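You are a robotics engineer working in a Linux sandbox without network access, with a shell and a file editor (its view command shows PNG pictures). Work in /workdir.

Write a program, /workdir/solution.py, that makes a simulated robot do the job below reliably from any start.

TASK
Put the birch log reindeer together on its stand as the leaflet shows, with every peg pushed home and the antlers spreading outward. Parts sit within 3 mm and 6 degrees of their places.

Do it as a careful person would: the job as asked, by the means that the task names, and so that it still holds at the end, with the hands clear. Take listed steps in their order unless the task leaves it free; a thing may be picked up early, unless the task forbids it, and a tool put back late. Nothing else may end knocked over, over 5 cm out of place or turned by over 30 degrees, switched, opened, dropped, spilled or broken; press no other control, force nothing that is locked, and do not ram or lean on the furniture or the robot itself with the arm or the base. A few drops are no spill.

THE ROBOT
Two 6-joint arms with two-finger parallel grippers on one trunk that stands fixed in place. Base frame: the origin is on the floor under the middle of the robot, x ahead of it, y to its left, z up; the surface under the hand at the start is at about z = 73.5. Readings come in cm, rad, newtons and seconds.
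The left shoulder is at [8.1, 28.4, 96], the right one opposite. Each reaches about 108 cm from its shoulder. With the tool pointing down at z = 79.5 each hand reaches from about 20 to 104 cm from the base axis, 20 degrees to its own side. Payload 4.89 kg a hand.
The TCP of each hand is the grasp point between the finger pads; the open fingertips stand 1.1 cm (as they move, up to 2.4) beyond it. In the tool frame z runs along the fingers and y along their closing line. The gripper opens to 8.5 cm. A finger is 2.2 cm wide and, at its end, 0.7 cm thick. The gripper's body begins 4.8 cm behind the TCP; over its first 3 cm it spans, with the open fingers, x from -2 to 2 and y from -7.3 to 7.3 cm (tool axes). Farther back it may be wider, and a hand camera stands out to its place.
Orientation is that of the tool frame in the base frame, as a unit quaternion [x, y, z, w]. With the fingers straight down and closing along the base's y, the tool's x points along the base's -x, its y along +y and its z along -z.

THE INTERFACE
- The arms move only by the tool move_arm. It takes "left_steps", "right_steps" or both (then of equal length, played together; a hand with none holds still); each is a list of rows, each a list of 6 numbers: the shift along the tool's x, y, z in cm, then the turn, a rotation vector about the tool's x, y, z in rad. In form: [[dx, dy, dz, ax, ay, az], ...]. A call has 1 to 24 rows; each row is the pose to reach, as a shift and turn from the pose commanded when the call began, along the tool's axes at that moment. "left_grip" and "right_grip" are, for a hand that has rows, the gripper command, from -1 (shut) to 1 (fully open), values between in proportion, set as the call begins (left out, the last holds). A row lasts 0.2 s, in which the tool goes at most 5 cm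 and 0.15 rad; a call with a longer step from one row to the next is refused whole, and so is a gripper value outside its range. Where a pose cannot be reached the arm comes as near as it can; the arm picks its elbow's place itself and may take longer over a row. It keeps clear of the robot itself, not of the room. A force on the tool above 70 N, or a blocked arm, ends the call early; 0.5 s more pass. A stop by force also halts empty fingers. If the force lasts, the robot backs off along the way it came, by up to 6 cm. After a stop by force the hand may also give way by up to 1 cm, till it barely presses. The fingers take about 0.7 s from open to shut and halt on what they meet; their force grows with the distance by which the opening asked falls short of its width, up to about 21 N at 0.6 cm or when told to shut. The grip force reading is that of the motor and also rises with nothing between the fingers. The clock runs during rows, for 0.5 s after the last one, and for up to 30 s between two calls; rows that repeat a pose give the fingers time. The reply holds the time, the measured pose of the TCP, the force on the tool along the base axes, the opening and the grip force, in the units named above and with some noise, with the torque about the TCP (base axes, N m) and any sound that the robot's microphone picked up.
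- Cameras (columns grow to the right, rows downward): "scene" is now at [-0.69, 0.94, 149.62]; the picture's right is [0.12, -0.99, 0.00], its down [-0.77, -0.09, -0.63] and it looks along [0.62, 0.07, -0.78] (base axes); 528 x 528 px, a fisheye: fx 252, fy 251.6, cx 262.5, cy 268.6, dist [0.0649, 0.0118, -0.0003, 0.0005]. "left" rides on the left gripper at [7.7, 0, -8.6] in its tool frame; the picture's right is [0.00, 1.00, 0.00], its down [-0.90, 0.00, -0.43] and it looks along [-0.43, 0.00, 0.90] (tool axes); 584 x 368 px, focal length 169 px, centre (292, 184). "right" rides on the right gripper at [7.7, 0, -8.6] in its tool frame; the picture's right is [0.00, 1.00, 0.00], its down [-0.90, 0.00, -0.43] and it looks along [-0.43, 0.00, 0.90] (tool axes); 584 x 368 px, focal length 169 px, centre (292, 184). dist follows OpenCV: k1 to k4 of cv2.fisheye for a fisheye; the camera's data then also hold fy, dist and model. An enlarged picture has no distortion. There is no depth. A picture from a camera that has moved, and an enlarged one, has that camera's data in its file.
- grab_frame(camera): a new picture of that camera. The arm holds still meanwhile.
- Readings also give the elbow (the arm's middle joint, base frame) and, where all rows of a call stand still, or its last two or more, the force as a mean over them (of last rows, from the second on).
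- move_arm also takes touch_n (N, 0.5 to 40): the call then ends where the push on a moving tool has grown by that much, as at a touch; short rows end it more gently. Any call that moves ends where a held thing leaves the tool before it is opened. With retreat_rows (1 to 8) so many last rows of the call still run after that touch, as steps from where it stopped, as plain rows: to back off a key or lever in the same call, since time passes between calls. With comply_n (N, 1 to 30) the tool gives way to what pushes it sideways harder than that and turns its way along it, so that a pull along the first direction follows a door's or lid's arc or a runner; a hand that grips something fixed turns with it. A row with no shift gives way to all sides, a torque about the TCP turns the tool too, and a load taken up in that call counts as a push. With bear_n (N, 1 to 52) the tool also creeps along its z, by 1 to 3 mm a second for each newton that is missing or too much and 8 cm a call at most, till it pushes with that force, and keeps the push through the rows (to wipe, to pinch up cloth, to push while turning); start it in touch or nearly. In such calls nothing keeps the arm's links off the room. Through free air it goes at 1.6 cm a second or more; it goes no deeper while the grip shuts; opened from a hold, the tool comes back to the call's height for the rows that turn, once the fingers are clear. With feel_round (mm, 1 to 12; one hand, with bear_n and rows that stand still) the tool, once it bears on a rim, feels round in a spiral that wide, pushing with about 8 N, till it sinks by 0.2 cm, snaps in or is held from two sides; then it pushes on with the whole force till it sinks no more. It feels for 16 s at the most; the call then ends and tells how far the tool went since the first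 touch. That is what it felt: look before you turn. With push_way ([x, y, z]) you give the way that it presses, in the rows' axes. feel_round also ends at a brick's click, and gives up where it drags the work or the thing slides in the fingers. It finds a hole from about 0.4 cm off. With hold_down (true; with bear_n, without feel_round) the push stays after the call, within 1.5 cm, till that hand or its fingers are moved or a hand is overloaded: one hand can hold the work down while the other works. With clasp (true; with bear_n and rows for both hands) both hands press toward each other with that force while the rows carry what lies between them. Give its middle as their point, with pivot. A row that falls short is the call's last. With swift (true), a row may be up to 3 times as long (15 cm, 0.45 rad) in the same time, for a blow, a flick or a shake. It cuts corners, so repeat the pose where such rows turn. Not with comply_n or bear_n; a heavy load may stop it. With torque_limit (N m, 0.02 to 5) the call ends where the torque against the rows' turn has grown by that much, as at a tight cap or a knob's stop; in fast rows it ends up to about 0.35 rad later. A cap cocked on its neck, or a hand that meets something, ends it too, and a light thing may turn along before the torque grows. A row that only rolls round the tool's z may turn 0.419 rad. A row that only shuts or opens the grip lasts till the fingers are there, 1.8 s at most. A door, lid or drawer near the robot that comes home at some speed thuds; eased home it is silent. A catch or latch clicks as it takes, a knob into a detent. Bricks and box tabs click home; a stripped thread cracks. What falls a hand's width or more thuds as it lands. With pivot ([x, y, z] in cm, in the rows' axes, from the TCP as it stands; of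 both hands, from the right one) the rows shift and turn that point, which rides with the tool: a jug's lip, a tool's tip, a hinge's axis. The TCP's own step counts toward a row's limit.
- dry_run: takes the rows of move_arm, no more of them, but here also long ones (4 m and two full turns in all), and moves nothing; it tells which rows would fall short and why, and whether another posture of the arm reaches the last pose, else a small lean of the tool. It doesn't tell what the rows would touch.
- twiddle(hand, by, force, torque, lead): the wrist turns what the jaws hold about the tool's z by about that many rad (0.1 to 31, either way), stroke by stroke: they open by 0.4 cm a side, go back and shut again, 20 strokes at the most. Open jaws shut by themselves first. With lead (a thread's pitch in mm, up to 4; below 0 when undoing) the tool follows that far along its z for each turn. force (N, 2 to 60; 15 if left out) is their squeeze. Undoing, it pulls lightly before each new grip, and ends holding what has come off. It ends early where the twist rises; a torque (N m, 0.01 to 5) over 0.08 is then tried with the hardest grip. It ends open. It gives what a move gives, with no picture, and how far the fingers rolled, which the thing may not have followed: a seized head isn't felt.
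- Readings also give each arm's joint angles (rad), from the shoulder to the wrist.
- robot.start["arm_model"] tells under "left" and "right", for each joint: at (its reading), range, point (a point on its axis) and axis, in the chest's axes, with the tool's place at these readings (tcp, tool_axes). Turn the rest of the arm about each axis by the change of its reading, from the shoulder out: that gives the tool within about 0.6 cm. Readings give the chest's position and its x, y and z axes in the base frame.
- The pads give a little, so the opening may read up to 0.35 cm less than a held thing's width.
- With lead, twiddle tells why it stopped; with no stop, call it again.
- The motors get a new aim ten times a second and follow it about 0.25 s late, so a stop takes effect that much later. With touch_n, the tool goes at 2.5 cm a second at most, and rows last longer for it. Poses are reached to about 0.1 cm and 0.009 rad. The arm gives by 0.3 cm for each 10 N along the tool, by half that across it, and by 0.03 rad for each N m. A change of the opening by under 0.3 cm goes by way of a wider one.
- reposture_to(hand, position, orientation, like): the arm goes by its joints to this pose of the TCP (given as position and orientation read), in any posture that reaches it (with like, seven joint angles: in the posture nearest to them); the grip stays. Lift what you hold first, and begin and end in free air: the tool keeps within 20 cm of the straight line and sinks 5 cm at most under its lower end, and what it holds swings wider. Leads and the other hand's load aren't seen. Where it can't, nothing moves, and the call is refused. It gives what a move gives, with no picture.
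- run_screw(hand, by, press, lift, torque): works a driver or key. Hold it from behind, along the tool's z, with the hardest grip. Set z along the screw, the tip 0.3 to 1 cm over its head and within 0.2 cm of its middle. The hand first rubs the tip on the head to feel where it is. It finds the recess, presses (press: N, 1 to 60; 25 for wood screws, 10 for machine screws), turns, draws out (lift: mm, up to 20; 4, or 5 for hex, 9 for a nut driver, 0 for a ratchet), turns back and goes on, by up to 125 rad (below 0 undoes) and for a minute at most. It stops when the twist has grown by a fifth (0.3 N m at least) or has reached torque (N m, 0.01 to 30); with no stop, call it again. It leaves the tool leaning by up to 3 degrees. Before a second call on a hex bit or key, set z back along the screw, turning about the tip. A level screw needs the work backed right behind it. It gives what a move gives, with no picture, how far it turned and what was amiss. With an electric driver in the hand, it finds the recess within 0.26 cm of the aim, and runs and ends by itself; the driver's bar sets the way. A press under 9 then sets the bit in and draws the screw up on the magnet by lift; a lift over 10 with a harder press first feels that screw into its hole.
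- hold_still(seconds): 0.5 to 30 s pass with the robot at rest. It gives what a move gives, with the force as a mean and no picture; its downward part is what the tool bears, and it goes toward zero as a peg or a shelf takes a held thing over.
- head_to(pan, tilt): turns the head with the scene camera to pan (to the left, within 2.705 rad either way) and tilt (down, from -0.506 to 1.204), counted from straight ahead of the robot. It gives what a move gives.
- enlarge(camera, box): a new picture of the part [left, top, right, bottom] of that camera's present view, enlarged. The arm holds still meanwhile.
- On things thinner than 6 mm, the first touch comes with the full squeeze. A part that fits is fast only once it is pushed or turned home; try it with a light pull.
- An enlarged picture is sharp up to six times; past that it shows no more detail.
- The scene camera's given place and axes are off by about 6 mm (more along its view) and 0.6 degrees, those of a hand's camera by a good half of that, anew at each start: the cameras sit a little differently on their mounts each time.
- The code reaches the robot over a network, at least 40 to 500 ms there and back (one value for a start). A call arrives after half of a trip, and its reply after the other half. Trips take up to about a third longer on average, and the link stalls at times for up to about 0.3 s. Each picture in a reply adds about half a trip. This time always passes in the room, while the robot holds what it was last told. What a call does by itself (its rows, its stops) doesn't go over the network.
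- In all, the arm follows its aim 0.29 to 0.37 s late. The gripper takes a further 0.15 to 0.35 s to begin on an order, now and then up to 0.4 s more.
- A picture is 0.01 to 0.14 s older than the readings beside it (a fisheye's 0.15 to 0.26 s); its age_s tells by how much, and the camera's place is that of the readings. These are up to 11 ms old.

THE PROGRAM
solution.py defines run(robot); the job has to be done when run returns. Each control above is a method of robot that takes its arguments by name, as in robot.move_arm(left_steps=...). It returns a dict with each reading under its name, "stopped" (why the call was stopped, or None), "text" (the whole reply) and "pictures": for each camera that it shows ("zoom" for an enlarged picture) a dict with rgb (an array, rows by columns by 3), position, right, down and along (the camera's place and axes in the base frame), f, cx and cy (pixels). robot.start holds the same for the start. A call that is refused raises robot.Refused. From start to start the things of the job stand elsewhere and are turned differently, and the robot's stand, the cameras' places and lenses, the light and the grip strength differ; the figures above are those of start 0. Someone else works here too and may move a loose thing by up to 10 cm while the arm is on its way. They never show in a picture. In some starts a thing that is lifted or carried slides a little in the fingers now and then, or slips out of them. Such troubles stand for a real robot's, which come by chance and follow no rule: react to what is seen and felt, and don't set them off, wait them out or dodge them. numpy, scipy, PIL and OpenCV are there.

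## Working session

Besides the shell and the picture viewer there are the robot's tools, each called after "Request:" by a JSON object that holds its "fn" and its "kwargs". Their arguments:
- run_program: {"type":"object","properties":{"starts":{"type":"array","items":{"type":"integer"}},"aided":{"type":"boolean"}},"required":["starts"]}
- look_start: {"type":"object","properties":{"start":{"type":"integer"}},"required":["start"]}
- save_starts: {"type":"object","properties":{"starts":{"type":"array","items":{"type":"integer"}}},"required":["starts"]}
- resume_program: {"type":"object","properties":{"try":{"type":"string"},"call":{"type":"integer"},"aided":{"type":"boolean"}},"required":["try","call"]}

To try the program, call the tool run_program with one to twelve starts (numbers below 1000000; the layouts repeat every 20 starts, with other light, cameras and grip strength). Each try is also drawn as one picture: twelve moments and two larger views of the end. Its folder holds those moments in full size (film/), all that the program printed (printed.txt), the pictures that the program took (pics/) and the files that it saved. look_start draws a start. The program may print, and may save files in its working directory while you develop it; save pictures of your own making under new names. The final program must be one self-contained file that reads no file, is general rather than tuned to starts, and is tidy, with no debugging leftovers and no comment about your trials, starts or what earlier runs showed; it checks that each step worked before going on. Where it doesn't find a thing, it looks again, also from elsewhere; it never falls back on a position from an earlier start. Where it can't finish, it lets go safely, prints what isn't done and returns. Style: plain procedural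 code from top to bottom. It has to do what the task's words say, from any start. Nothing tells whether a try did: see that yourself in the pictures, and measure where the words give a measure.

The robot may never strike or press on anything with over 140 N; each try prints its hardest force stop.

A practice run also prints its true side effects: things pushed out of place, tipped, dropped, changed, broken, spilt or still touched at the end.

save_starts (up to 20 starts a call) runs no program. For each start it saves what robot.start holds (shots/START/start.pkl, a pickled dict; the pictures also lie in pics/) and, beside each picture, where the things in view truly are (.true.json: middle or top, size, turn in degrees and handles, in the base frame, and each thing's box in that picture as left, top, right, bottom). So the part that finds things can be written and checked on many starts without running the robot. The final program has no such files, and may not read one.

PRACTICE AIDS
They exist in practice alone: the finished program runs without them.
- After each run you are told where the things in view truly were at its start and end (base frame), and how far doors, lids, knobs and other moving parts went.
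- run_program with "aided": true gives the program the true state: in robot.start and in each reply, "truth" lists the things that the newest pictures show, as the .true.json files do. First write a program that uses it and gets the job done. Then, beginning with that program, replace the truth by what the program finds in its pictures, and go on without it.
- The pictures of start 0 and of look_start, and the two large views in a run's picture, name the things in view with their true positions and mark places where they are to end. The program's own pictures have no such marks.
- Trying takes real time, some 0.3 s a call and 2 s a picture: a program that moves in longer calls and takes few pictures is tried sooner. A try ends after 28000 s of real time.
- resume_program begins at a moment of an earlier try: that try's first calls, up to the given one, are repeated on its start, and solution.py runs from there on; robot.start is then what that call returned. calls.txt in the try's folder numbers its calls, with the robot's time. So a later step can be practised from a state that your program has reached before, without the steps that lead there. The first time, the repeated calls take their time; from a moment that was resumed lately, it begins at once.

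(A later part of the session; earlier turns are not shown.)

Request:
{"fn": "run_program", "kwargs": {"starts": [212,213,214,215,216,217,218,219,220,221,222,223]}}

```text
start 212: the program ran to its end; ended at 647 s after 492 calls; force stops 0; side effects: none; picture: runs/050_start212/film.png
truly, at the start (base frame, cm): birch leg middle [54.6, -22.5, 79.0], turned -90.0 degrees; birch leg middle [54.6, -27.5, 79.0], turned -90.0 degrees; birch leg middle [54.6, -32.5, 79.0], turned -90.0 degrees; birch leg middle [54.6, -37.5, 79.0], turned -90.0 degrees; birch log body middle [30.4, 25.2, 77.4], turned -104.0 degrees; reindeer neck middle [42.5, -23.6, 76.6], turned -80.0 degrees; birch log head middle [31.6, 11.9, 76.0], turned 110.0 degrees; antler middle [38.4, -30.5, 78.3], turned 90.0 degrees; antler middle [42.7, -35.5, 78.3], turned -90.0 degrees; leaflet middle [72.9, -5.0, 87.7], turned -90.0 degrees; reindeer project board middle [54.3, -5.0, 75.6], turned -90.0 degrees; oval log stand middle [47.5, -5.0, 75.4], turned -90.0 degrees
truly, at the end (base frame, cm): birch leg middle [48.7, -1.1, 79.4], turned -89.0 degrees; birch leg middle [48.7, -9.1, 79.4], turned -88.0 degrees; birch leg middle [46.4, -1.0, 79.4], turned -89.0 degrees; birch leg middle [46.4, -9.0, 79.4], turned -90.0 degrees; birch log body middle [47.6, -5.4, 85.4], turned -90.0 degrees; reindeer neck middle [47.6, -0.8, 87.8], turned 90.0 degrees; birch log head middle [47.6, -0.3, 90.6], turned -90.0 degrees; antler middle [44.8, -1.9, 94.8], turned 90.0 degrees; antler middle [50.4, -2.0, 94.8], turned -90.0 degrees; reindeer nose middle [47.6, 2.9, 90.3], turned 129.0 degrees
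The reindeer is complete.

start 213: the program ran to its end; ended at 657 s after 525 calls; force stops 0; side effects: none; picture: runs/050_start213/film.png
truly, at the start (base frame, cm): birch leg middle [54.5, -12.5, 79.0], turned -90.0 degrees; birch leg middle [54.5, -17.5, 79.0], turned -90.0 degrees; birch leg middle [54.5, -22.5, 79.0], turned -90.0 degrees; birch leg middle [54.5, -27.5, 79.0], turned -90.0 degrees; birch log body middle [33.0, 11.6, 77.4], turned -36.0 degrees; reindeer neck middle [29.1, -13.5, 76.6], turned 32.0 degrees; birch log head middle [53.2, 22.4, 76.0], turned 29.0 degrees; antler middle [38.4, -20.5, 78.3], turned 90.0 degrees; antler middle [42.7, -25.5, 78.3], turned -90.0 degrees; leaflet middle [72.9, 5.0, 87.7], turned -90.0 degrees; reindeer project board middle [54.3, 5.0, 75.6], turned -90.0 degrees; oval log stand middle [47.6, 5.0, 75.4], turned -90.0 degrees
truly, at the end (base frame, cm): birch leg middle [48.7, 9.0, 79.4], turned -91.0 degrees; birch leg middle [48.7, 1.0, 79.4], turned -90.0 degrees; birch leg middle [46.4, 9.0, 79.4], turned -91.0 degrees; birch leg middle [46.4, 1.0, 79.4], turned -91.0 degrees; birch log body middle [47.6, 4.7, 85.4], turned -90.0 degrees; reindeer neck middle [47.6, 9.3, 87.8], turned 90.0 degrees; birch log head middle [47.6, 9.8, 90.6], turned -91.0 degrees; antler middle [44.7, 8.3, 94.8], turned 89.0 degrees; antler middle [50.4, 8.2, 94.8], turned -91.0 degrees; reindeer nose middle [47.6, 13.0, 90.3], turned 161.0 degrees
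The reindeer is complete.

start 214: the program ran to its end; ended at 593 s after 505 calls; force stops 0; side effects: none; picture: runs/050_start214/film.png
truly, at the start (base frame, cm): birch leg middle [49.5, -17.5, 79.0], turned -90.0 degrees; birch leg middle [49.5, -22.5, 79.0], turned -90.0 degrees; birch leg middle [49.5, -27.5, 79.0], turned -90.0 degrees; birch leg middle [49.5, -32.5, 79.0], turned -90.0 degrees; birch log body middle [50.9, 33.1, 77.4], turned -31.0 degrees; reindeer neck middle [51.5, 6.6, 76.6], turned -90.0 degrees; birch log head middle [53.1, 13.3, 76.0], turned 168.0 degrees; antler middle [33.4, -25.5, 78.3], turned 90.0 degrees; antler middle [37.7, -30.5, 78.3], turned -90.0 degrees; reindeer nose middle [35.6, 31.2, 76.7], turned 90.0 degrees; leaflet middle [67.9, 0.0, 87.7], turned -90.0 degrees; reindeer project board middle [49.3, 0.0, 75.6], turned -90.0 degrees; oval log stand middle [42.5, 0.0, 75.4], turned -90.0 degrees; big lime striped ribbon spool middle [79.8, -59.0, 76.8], turned -90.0 degrees
truly, at the end (base frame, cm): birch leg middle [43.7, 4.0, 79.4], turned -89.0 degrees; birch leg middle [43.7, -4.1, 79.4], turned -88.0 degrees; birch leg middle [41.4, 4.0, 79.4], turned -90.0 degrees; birch leg middle [41.4, -4.0, 79.4], turned -91.0 degrees; birch log body middle [42.5, -0.4, 85.4], turned -90.0 degrees; reindeer neck middle [42.5, 4.2, 87.8], turned 1.0 degrees; birch log head middle [42.5, 4.7, 90.6], turned -91.0 degrees; antler middle [39.7, 3.2, 94.8], turned 89.0 degrees; antler middle [45.4, 3.1, 94.8], turned -91.0 degrees; reindeer nose middle [42.6, 7.9, 90.3], turned 53.0 degrees
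Setback: the body has moved.
The reindeer is complete.

start 215: the program ran to its end; ended at 689 s after 537 calls; force stops 0; side effects: none; picture: runs/050_start215/film.png
truly, at the start (base frame, cm): birch leg middle [49.6, -22.5, 79.0], turned -90.0 degrees; birch leg middle [49.6, -27.5, 79.0], turned -90.0 degrees; birch leg middle [49.6, -32.5, 79.0], turned -90.0 degrees; birch leg middle [49.6, -37.5, 79.0], turned -90.0 degrees; birch log body middle [45.2, 21.5, 77.4], turned 126.0 degrees; reindeer neck middle [43.9, -20.2, 76.6], turned 54.0 degrees; birch log head middle [28.2, 9.1, 76.0], turned 166.0 degrees; antler middle [33.4, -30.5, 78.3], turned 90.0 degrees; antler middle [37.7, -35.5, 78.3], turned -90.0 degrees; reindeer nose middle [35.5, 26.2, 76.7], turned 90.0 degrees; leaflet middle [67.9, -5.0, 87.7], turned -90.0 degrees; reindeer project board middle [49.3, -5.0, 75.6], turned -90.0 degrees; oval log stand middle [42.5, -5.0, 75.4], turned -90.0 degrees; big lime striped ribbon spool middle [79.8, -64.0, 76.8], turned -90.0 degrees
truly, at the end (base frame, cm): birch leg middle [43.7, -1.0, 79.4], turned -90.0 degrees; birch leg middle [43.6, -9.0, 79.4], turned -87.0 degrees; birch leg middle [41.4, -1.0, 79.4], turned -89.0 degrees; birch leg middle [41.3, -9.0, 79.4], turned -91.0 degrees; birch log body middle [42.5, -5.4, 85.4], turned -90.0 degrees; reindeer neck middle [42.5, -0.8, 87.8], turned 90.0 degrees; birch log head middle [42.6, -0.3, 90.6], turned -90.0 degrees; antler middle [39.7, -1.9, 94.8], turned 90.0 degrees; antler middle [45.4, -1.9, 94.8], turned -90.0 degrees; reindeer nose middle [42.6, 2.9, 90.3], turned 84.0 degrees
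The reindeer is complete.

start 216: the program ran to its end; ended at 618 s after 535 calls; force stops 0; side effects: none; picture: runs/050_start216/film.png
truly, at the start (base frame, cm): birch leg middle [54.5, -12.5, 79.0], turned -90.0 degrees; birch leg middle [54.5, -17.5, 79.0], turned -90.0 degrees; birch leg middle [54.5, -22.5, 79.0], turned -90.0 degrees; birch leg middle [54.5, -27.5, 79.0], turned -90.0 degrees; birch log body middle [49.6, 28.8, 77.4], turned -172.0 degrees; reindeer neck middle [30.1, 5.2, 76.6], turned -148.0 degrees; birch log head middle [29.5, 25.4, 76.0], turned -106.0 degrees; antler middle [38.4, -20.5, 78.3], turned 90.0 degrees; antler middle [42.7, -25.5, 78.3], turned -90.0 degrees; reindeer nose middle [40.6, 36.2, 76.7], turned 90.0 degrees; oval log stand middle [47.6, 5.0, 75.4], turned -90.0 degrees; leaflet middle [72.9, 5.0, 87.7], turned -90.0 degrees; reindeer project board middle [54.3, 5.0, 75.6], turned -90.0 degrees
truly, at the end (base frame, cm): birch leg middle [48.7, 9.0, 79.4], turned -90.0 degrees; birch leg middle [48.7, 1.0, 79.4], turned -88.0 degrees; birch leg middle [46.4, 9.0, 79.4], turned -90.0 degrees; birch leg middle [46.4, 1.0, 79.4], turned -87.0 degrees; birch log body middle [47.5, 4.6, 85.4], turned -90.0 degrees; reindeer neck middle [47.5, 9.3, 87.8], turned 91.0 degrees; birch log head middle [47.5, 9.7, 90.6], turned -89.0 degrees; antler middle [44.7, 8.1, 94.8], turned 91.0 degrees; antler middle [50.4, 8.2, 94.8], turned -89.0 degrees; reindeer nose middle [47.5, 13.0, 90.3], turned 100.0 degrees
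The reindeer is complete.

start 217: the program ran to its end; ended at 653 s after 541 calls; force stops 0; side effects: none; picture: runs/050_start217/film.png
truly, at the start (base frame, cm): birch leg middle [49.5, -7.5, 79.0], turned -90.0 degrees; birch leg middle [49.5, -12.5, 79.0], turned -90.0 degrees; birch leg middle [49.5, -17.5, 79.0], turned -90.0 degrees; birch leg middle [49.5, -22.5, 79.0], turned -90.0 degrees; birch log body middle [44.1, 23.8, 77.4], turned -178.0 degrees; reindeer neck middle [46.6, -28.0, 76.6], turned -121.0 degrees; birch log head middle [31.5, 28.7, 76.0], turned 30.0 degrees; antler middle [33.4, -15.5, 78.3], turned 90.0 degrees; antler middle [37.7, -20.5, 78.3], turned -90.0 degrees; leaflet middle [67.9, 10.0, 87.7], turned -90.0 degrees; reindeer project board middle [49.3, 10.0, 75.6], turned -90.0 degrees; big lime striped ribbon spool middle [79.8, -49.0, 76.8], turned -90.0 degrees; oval log stand middle [42.6, 10.0, 75.4], turned -90.0 degrees
truly, at the end (base frame, cm): birch leg middle [43.7, 14.0, 79.4], turned -76.0 degrees; birch leg middle [43.7, 6.0, 79.4], turned -87.0 degrees; birch leg middle [41.4, 14.0, 79.4], turned -89.0 degrees; birch leg middle [41.4, 6.0, 79.4], turned -89.0 degrees; birch log body middle [42.5, 9.7, 85.4], turned -90.0 degrees; reindeer neck middle [42.5, 14.3, 87.8], turned 180.0 degrees; birch log head middle [42.5, 14.8, 90.6], turned -90.0 degrees; antler middle [39.6, 13.2, 94.8], turned 90.0 degrees; antler middle [45.3, 13.2, 94.8], turned -90.0 degrees; reindeer nose middle [42.5, 18.0, 90.3], turned 80.0 degrees
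Setback: the neck has left the fingers.
The reindeer is complete.

start 218: the program ran to its end; ended at 792 s after 539 calls; force stops 0; side effects: none; picture: runs/050_start218/film.png
truly, at the start (base frame, cm): birch leg middle [54.5, -22.5, 79.0], turned -90.0 degrees; birch leg middle [54.5, -27.5, 79.0], turned -90.0 degrees; birch leg middle [54.5, -32.5, 79.0], turned -90.0 degrees; birch leg middle [54.5, -37.5, 79.0], turned -90.0 degrees; birch log body middle [52.4, 15.0, 77.4], turned -40.0 degrees; reindeer neck middle [37.7, 0.0, 76.6], turned 172.0 degrees; birch log head middle [42.6, 34.6, 76.0], turned 31.0 degrees; antler middle [38.4, -30.5, 78.3], turned 90.0 degrees; antler middle [42.7, -35.5, 78.3], turned -90.0 degrees; leaflet middle [72.9, -5.0, 87.7], turned -90.0 degrees; big lime striped ribbon spool middle [84.8, -64.0, 76.8], turned -90.0 degrees; reindeer project board middle [54.3, -5.0, 75.6], turned -90.0 degrees; oval log stand middle [47.5, -5.0, 75.4], turned -90.0 degrees
truly, at the end (base frame, cm): birch leg middle [48.7, -1.0, 79.4], turned -92.0 degrees; birch leg middle [48.7, -9.0, 79.4], turned -90.0 degrees; birch leg middle [46.4, -1.0, 79.4], turned -91.0 degrees; birch leg middle [46.4, -9.0, 79.4], turned -88.0 degrees; birch log body middle [47.5, -5.4, 85.4], turned -90.0 degrees; reindeer neck middle [47.5, -0.8, 87.8], turned -180.0 degrees; birch log head middle [47.5, -0.3, 90.6], turned -90.0 degrees; antler middle [44.7, -1.8, 94.8], turned 90.0 degrees; antler middle [50.3, -1.9, 94.8], turned -90.0 degrees; reindeer nose middle [47.5, 2.9, 90.3], turned 109.0 degrees
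The reindeer is complete.

start 219: the program ran to its end; ended at 853 s after 549 calls; force stops 0; side effects: none; picture: runs/050_start219/film.png
truly, at the start (base frame, cm): birch leg middle [49.5, -17.5, 79.0], turned -90.0 degrees; birch leg middle [49.5, -22.5, 79.0], turned -90.0 degrees; birch leg middle [49.5, -27.5, 79.0], turned -90.0 degrees; birch leg middle [49.5, -32.5, 79.0], turned -90.0 degrees; birch log body middle [49.4, 30.6, 77.4], turned 31.0 degrees; reindeer neck middle [54.6, 8.2, 76.6], turned 96.0 degrees; birch log head middle [27.8, 19.3, 76.0], turned -9.0 degrees; antler middle [33.4, -25.5, 78.3], turned 90.0 degrees; antler middle [37.7, -30.5, 78.3], turned -90.0 degrees; reindeer nose middle [35.6, 31.2, 76.7], turned 90.0 degrees; leaflet middle [67.9, 0.0, 87.7], turned -90.0 degrees; oval log stand middle [42.5, 0.0, 75.4], turned -90.0 degrees; reindeer project board middle [49.3, 0.0, 75.6], turned -90.0 degrees
truly, at the end (base frame, cm): birch leg middle [43.8, 3.9, 79.4], turned -89.0 degrees; birch leg middle [43.7, -4.1, 79.4], turned -88.0 degrees; birch leg middle [41.5, 3.9, 79.4], turned -79.0 degrees; birch leg middle [41.4, -4.1, 79.4], turned -91.0 degrees; birch log body middle [42.6, -0.5, 85.4], turned -90.0 degrees; reindeer neck middle [42.6, 4.1, 87.8], turned 180.0 degrees; birch log head middle [42.6, 4.6, 90.6], turned -90.0 degrees; antler middle [39.7, 3.0, 94.8], turned 90.0 degrees; antler middle [45.4, 3.0, 94.8], turned -90.0 degrees; reindeer nose middle [42.6, 7.8, 90.3], turned 108.0 degrees
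Setback: the leg 3 has left the fingers.
The reindeer is complete.

start 220: the program ran to its end; ended at 702 s after 509 calls; force stops 0; side effects: none; picture: runs/050_start220/film.png
truly, at the start (base frame, cm): birch leg middle [49.5, -7.5, 79.0], turned -90.0 degrees; birch leg middle [49.5, -12.5, 79.0], turned -90.0 degrees; birch leg middle [49.5, -17.5, 79.0], turned -90.0 degrees; birch leg middle [49.5, -22.5, 79.0], turned -90.0 degrees; birch log body middle [55.7, 41.9, 77.4], turned 66.0 degrees; reindeer neck middle [30.6, -27.6, 76.6], turned 95.0 degrees; birch log head middle [46.3, 27.2, 76.0], turned 121.0 degrees; antler middle [33.4, -15.5, 78.3], turned 90.0 degrees; antler middle [37.7, -20.5, 78.3], turned -90.0 degrees; reindeer nose middle [35.6, 41.2, 76.7], turned 90.0 degrees; leaflet middle [67.9, 10.0, 87.7], turned -90.0 degrees; oval log stand middle [42.6, 10.0, 75.4], turned -90.0 degrees; reindeer project board middle [49.3, 10.0, 75.6], turned -90.0 degrees; big lime striped ribbon spool middle [79.8, -49.0, 76.8], turned -90.0 degrees
truly, at the end (base frame, cm): birch leg middle [43.7, 14.0, 79.4], turned -101.0 degrees; birch leg middle [43.7, 6.0, 79.4], turned -90.0 degrees; birch leg middle [41.4, 14.0, 79.4], turned -89.0 degrees; birch leg middle [41.4, 6.0, 79.4], turned -80.0 degrees; birch log body middle [42.6, 9.7, 85.4], turned -90.0 degrees; reindeer neck middle [42.6, 14.4, 87.8], turned 180.0 degrees; birch log head middle [42.6, 14.9, 90.6], turned -90.0 degrees; antler middle [39.7, 13.3, 94.8], turned 90.0 degrees; antler middle [45.4, 13.3, 94.8], turned -90.0 degrees; reindeer nose middle [42.6, 18.1, 90.3], turned 136.0 degrees
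Setback: the head has moved.
The reindeer is complete.

start 221: the program ran to its end; ended at 710 s after 511 calls; force stops 0; side effects: none; picture: runs/050_start221/film.png
truly, at the start (base frame, cm): birch leg middle [49.5, -17.5, 79.0], turned -90.0 degrees; birch leg middle [49.5, -22.5, 79.0], turned -90.0 degrees; birch leg middle [49.5, -27.5, 79.0], turned -90.0 degrees; birch leg middle [49.5, -32.5, 79.0], turned -90.0 degrees; birch log body middle [46.2, 32.3, 77.4], turned -156.0 degrees; reindeer neck middle [28.4, -29.2, 76.6], turned 141.0 degrees; birch log head middle [51.8, 16.6, 76.0], turned -16.0 degrees; antler middle [33.4, -25.5, 78.3], turned 90.0 degrees; antler middle [37.7, -30.5, 78.3], turned -90.0 degrees; reindeer nose middle [35.6, 31.2, 76.7], turned 90.0 degrees; leaflet middle [67.9, 0.0, 87.7], turned -90.0 degrees; reindeer project board middle [49.3, 0.0, 75.6], turned -90.0 degrees; oval log stand middle [42.5, 0.0, 75.4], turned -90.0 degrees
truly, at the end (base frame, cm): birch leg middle [43.7, 3.9, 79.4], turned -89.0 degrees; birch leg middle [43.7, -4.1, 79.4], turned -108.0 degrees; birch leg middle [41.4, 3.9, 79.4], turned -91.0 degrees; birch leg middle [41.4, -4.1, 79.4], turned -90.0 degrees; birch log body middle [42.5, -0.5, 85.4], turned -90.0 degrees; reindeer neck middle [42.5, 4.2, 87.8], turned 180.0 degrees; birch log head middle [42.5, 4.6, 90.6], turned -91.0 degrees; antler middle [39.6, 3.1, 94.8], turned 89.0 degrees; antler middle [45.3, 3.0, 94.8], turned -91.0 degrees; reindeer nose middle [42.6, 7.9, 90.3], turned 47.0 degrees
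The reindeer is complete.

start 222: the program ran to its end; ended at 643 s after 537 calls; force stops 0; side effects: none; picture: runs/050_start222/film.png
truly, at the start (base frame, cm): birch leg middle [54.6, -22.5, 79.0], turned -90.0 degrees; birch leg middle [54.6, -27.5, 79.0], turned -90.0 degrees; birch leg middle [54.6, -32.5, 79.0], turned -90.0 degrees; birch leg middle [54.6, -37.5, 79.0], turned -90.0 degrees; birch log body middle [40.6, 37.0, 77.4], turned 52.0 degrees; reindeer neck middle [44.8, -23.8, 76.6], turned -21.0 degrees; birch log head middle [34.4, -8.9, 76.0], turned -5.0 degrees; antler middle [38.4, -30.5, 78.3], turned 90.0 degrees; antler middle [42.7, -35.5, 78.3], turned -90.0 degrees; reindeer nose middle [40.5, 26.2, 76.7], turned 90.0 degrees; leaflet middle [72.9, -5.0, 87.7], turned -90.0 degrees; oval log stand middle [47.5, -5.0, 75.4], turned -90.0 degrees; reindeer project board middle [54.3, -5.0, 75.6], turned -90.0 degrees
truly, at the end (base frame, cm): birch leg middle [48.7, -1.0, 79.4], turned -90.0 degrees; birch leg middle [48.7, -9.0, 79.4], turned -91.0 degrees; birch leg middle [46.4, -1.0, 79.4], turned -90.0 degrees; birch leg middle [46.4, -9.0, 79.4], turned -89.0 degrees; birch log body middle [47.6, -5.3, 85.4], turned -90.0 degrees; reindeer neck middle [47.6, -0.7, 87.8], turned 90.0 degrees; birch log head middle [47.5, -0.2, 90.6], turned -90.0 degrees; antler middle [44.7, -1.8, 94.8], turned 90.0 degrees; antler middle [50.4, -1.8, 94.8], turned -90.0 degrees; reindeer nose middle [47.5, 3.0, 90.3], turned 131.0 degrees
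The reindeer is complete.

start 223: the program ran to its end; ended at 785 s after 581 calls; force stops 0; side effects: none; picture: runs/050_start223/film.png
truly, at the start (base frame, cm): birch leg middle [54.6, -22.5, 79.0], turned -90.0 degrees; birch leg middle [54.6, -27.5, 79.0], turned -90.0 degrees; birch leg middle [54.6, -32.5, 79.0], turned -90.0 degrees; birch leg middle [54.6, -37.5, 79.0], turned -90.0 degrees; birch log body middle [31.9, 29.4, 77.4], turned 106.0 degrees; reindeer neck middle [60.5, -42.8, 76.6], turned -151.0 degrees; birch log head middle [29.7, 15.6, 76.0], turned 153.0 degrees; antler middle [38.4, -30.5, 78.3], turned 90.0 degrees; antler middle [42.7, -35.5, 78.3], turned -90.0 degrees; leaflet middle [72.9, -5.0, 87.7], turned -90.0 degrees; reindeer project board middle [54.3, -5.0, 75.6], turned -90.0 degrees; oval log stand middle [47.5, -5.0, 75.4], turned -90.0 degrees
truly, at the end (base frame, cm): birch leg middle [48.7, -1.1, 79.4], turned -88.0 degrees; birch leg middle [48.7, -9.1, 79.4], turned -91.0 degrees; birch leg middle [46.4, -1.1, 79.4], turned -87.0 degrees; birch leg middle [46.4, -9.1, 79.4], turned -89.0 degrees; birch log body middle [47.6, -5.4, 85.4], turned -90.0 degrees; reindeer neck middle [47.6, -0.8, 87.8], turned -90.0 degrees; birch log head middle [47.6, -0.3, 90.6], turned -90.0 degrees; antler middle [44.7, -2.0, 94.8], turned 90.0 degrees; antler middle [50.4, -1.9, 94.8], turned -90.0 degrees; reindeer nose middle [47.6, 2.9, 90.3], turned 161.0 degrees
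The reindeer is complete.
```

View /workdir/runs/050_start219/film.png

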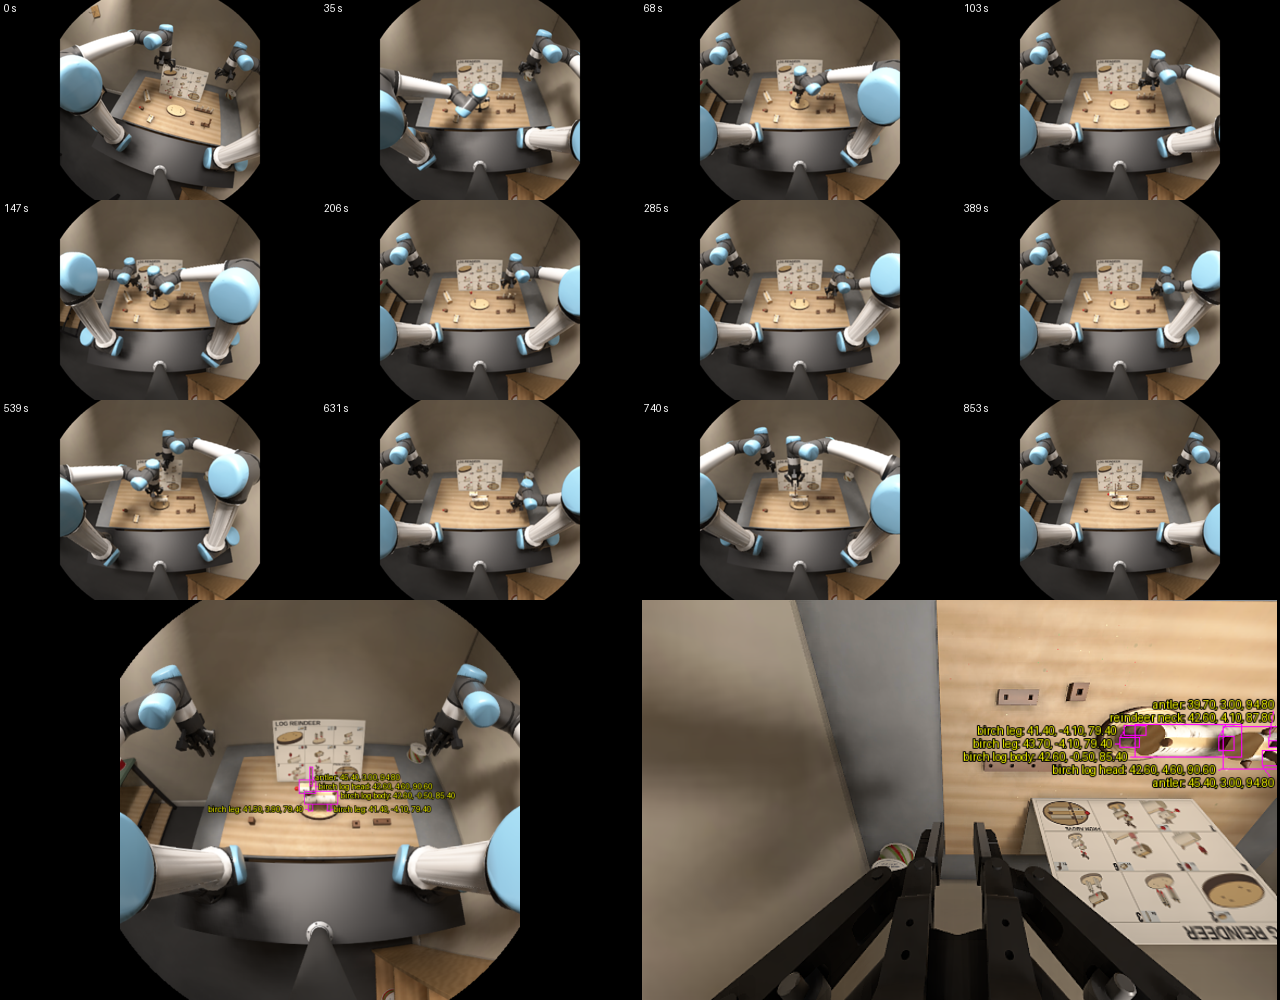

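View /workdir/runs/050_start217/film.png

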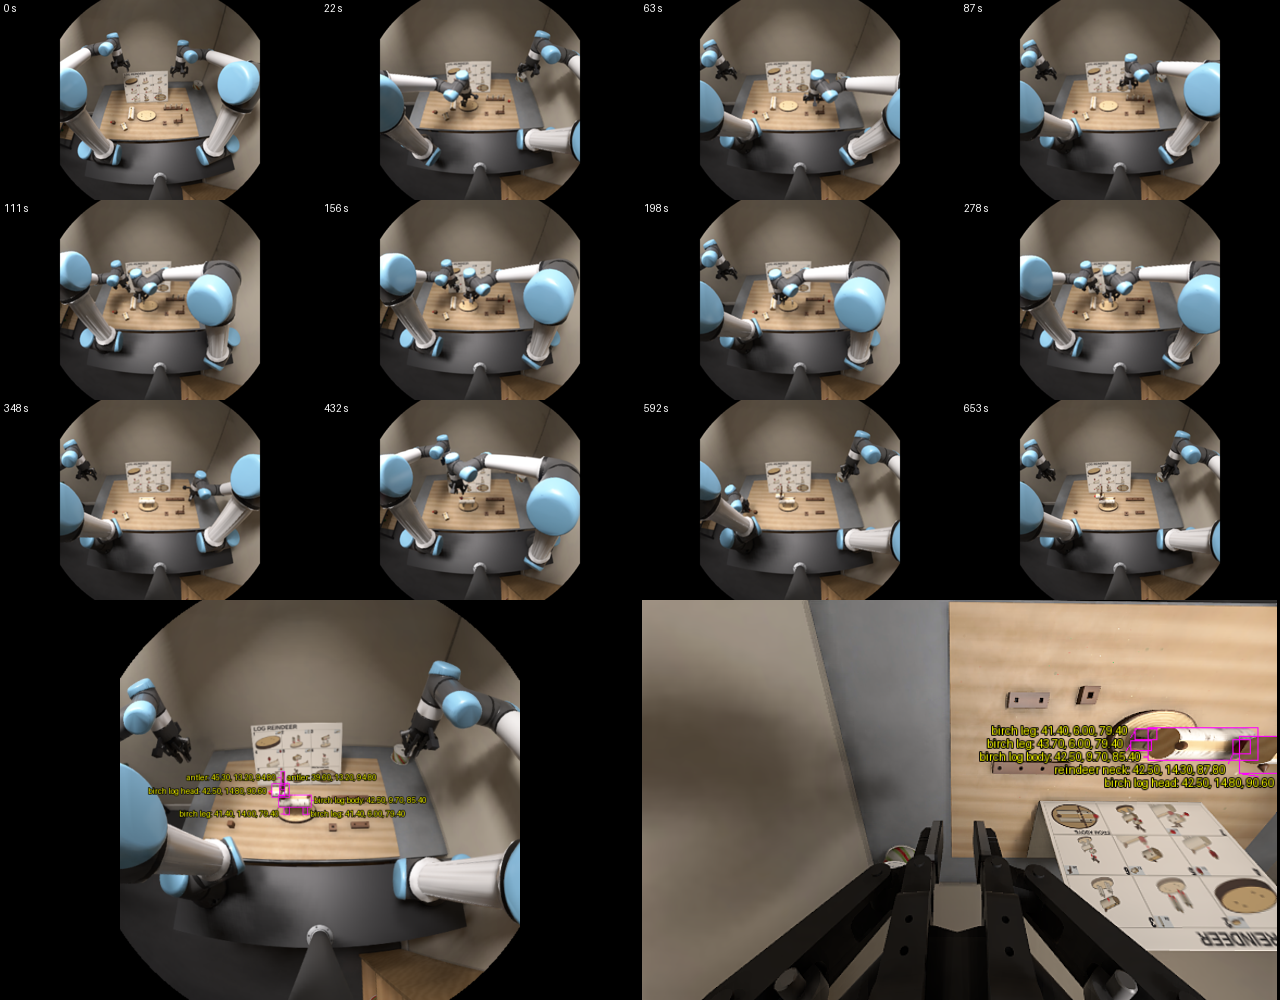

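```bash
cd /workdir && md5sum solution.py runs/050_start223/solution.py && grep -H . runs/050_*/printed.txt
```

```text
683c2b58a20b67c952a88a9dad82cc23  solution.py
683c2b58a20b67c952a88a9dad82cc23  runs/050_start223/solution.py
runs/050_start212/printed.txt:The reindeer is complete.
runs/050_start213/printed.txt:The reindeer is complete.
runs/050_start214/printed.txt:Setback: the body has moved.
runs/050_start214/printed.txt:The reindeer is complete.
runs/050_start215/printed.txt:The reindeer is complete.
runs/050_start216/printed.txt:The reindeer is complete.
runs/050_start217/printed.txt:Setback: the neck has left the fingers.
runs/050_start217/printed.txt:The reindeer is complete.
runs/050_start218/printed.txt:The reindeer is complete.
runs/050_start219/printed.txt:Setback: the leg 3 has left the fingers.
runs/050_start219/printed.txt:The reindeer is complete.
runs/050_start220/printed.txt:Setback: the head has moved.
runs/050_start220/printed.txt:The reindeer is complete.
runs/050_start221/printed.txt:The reindeer is complete.
runs/050_start222/printed.txt:The reindeer is complete.
runs/050_start223/printed.txt:The reindeer is complete.
```

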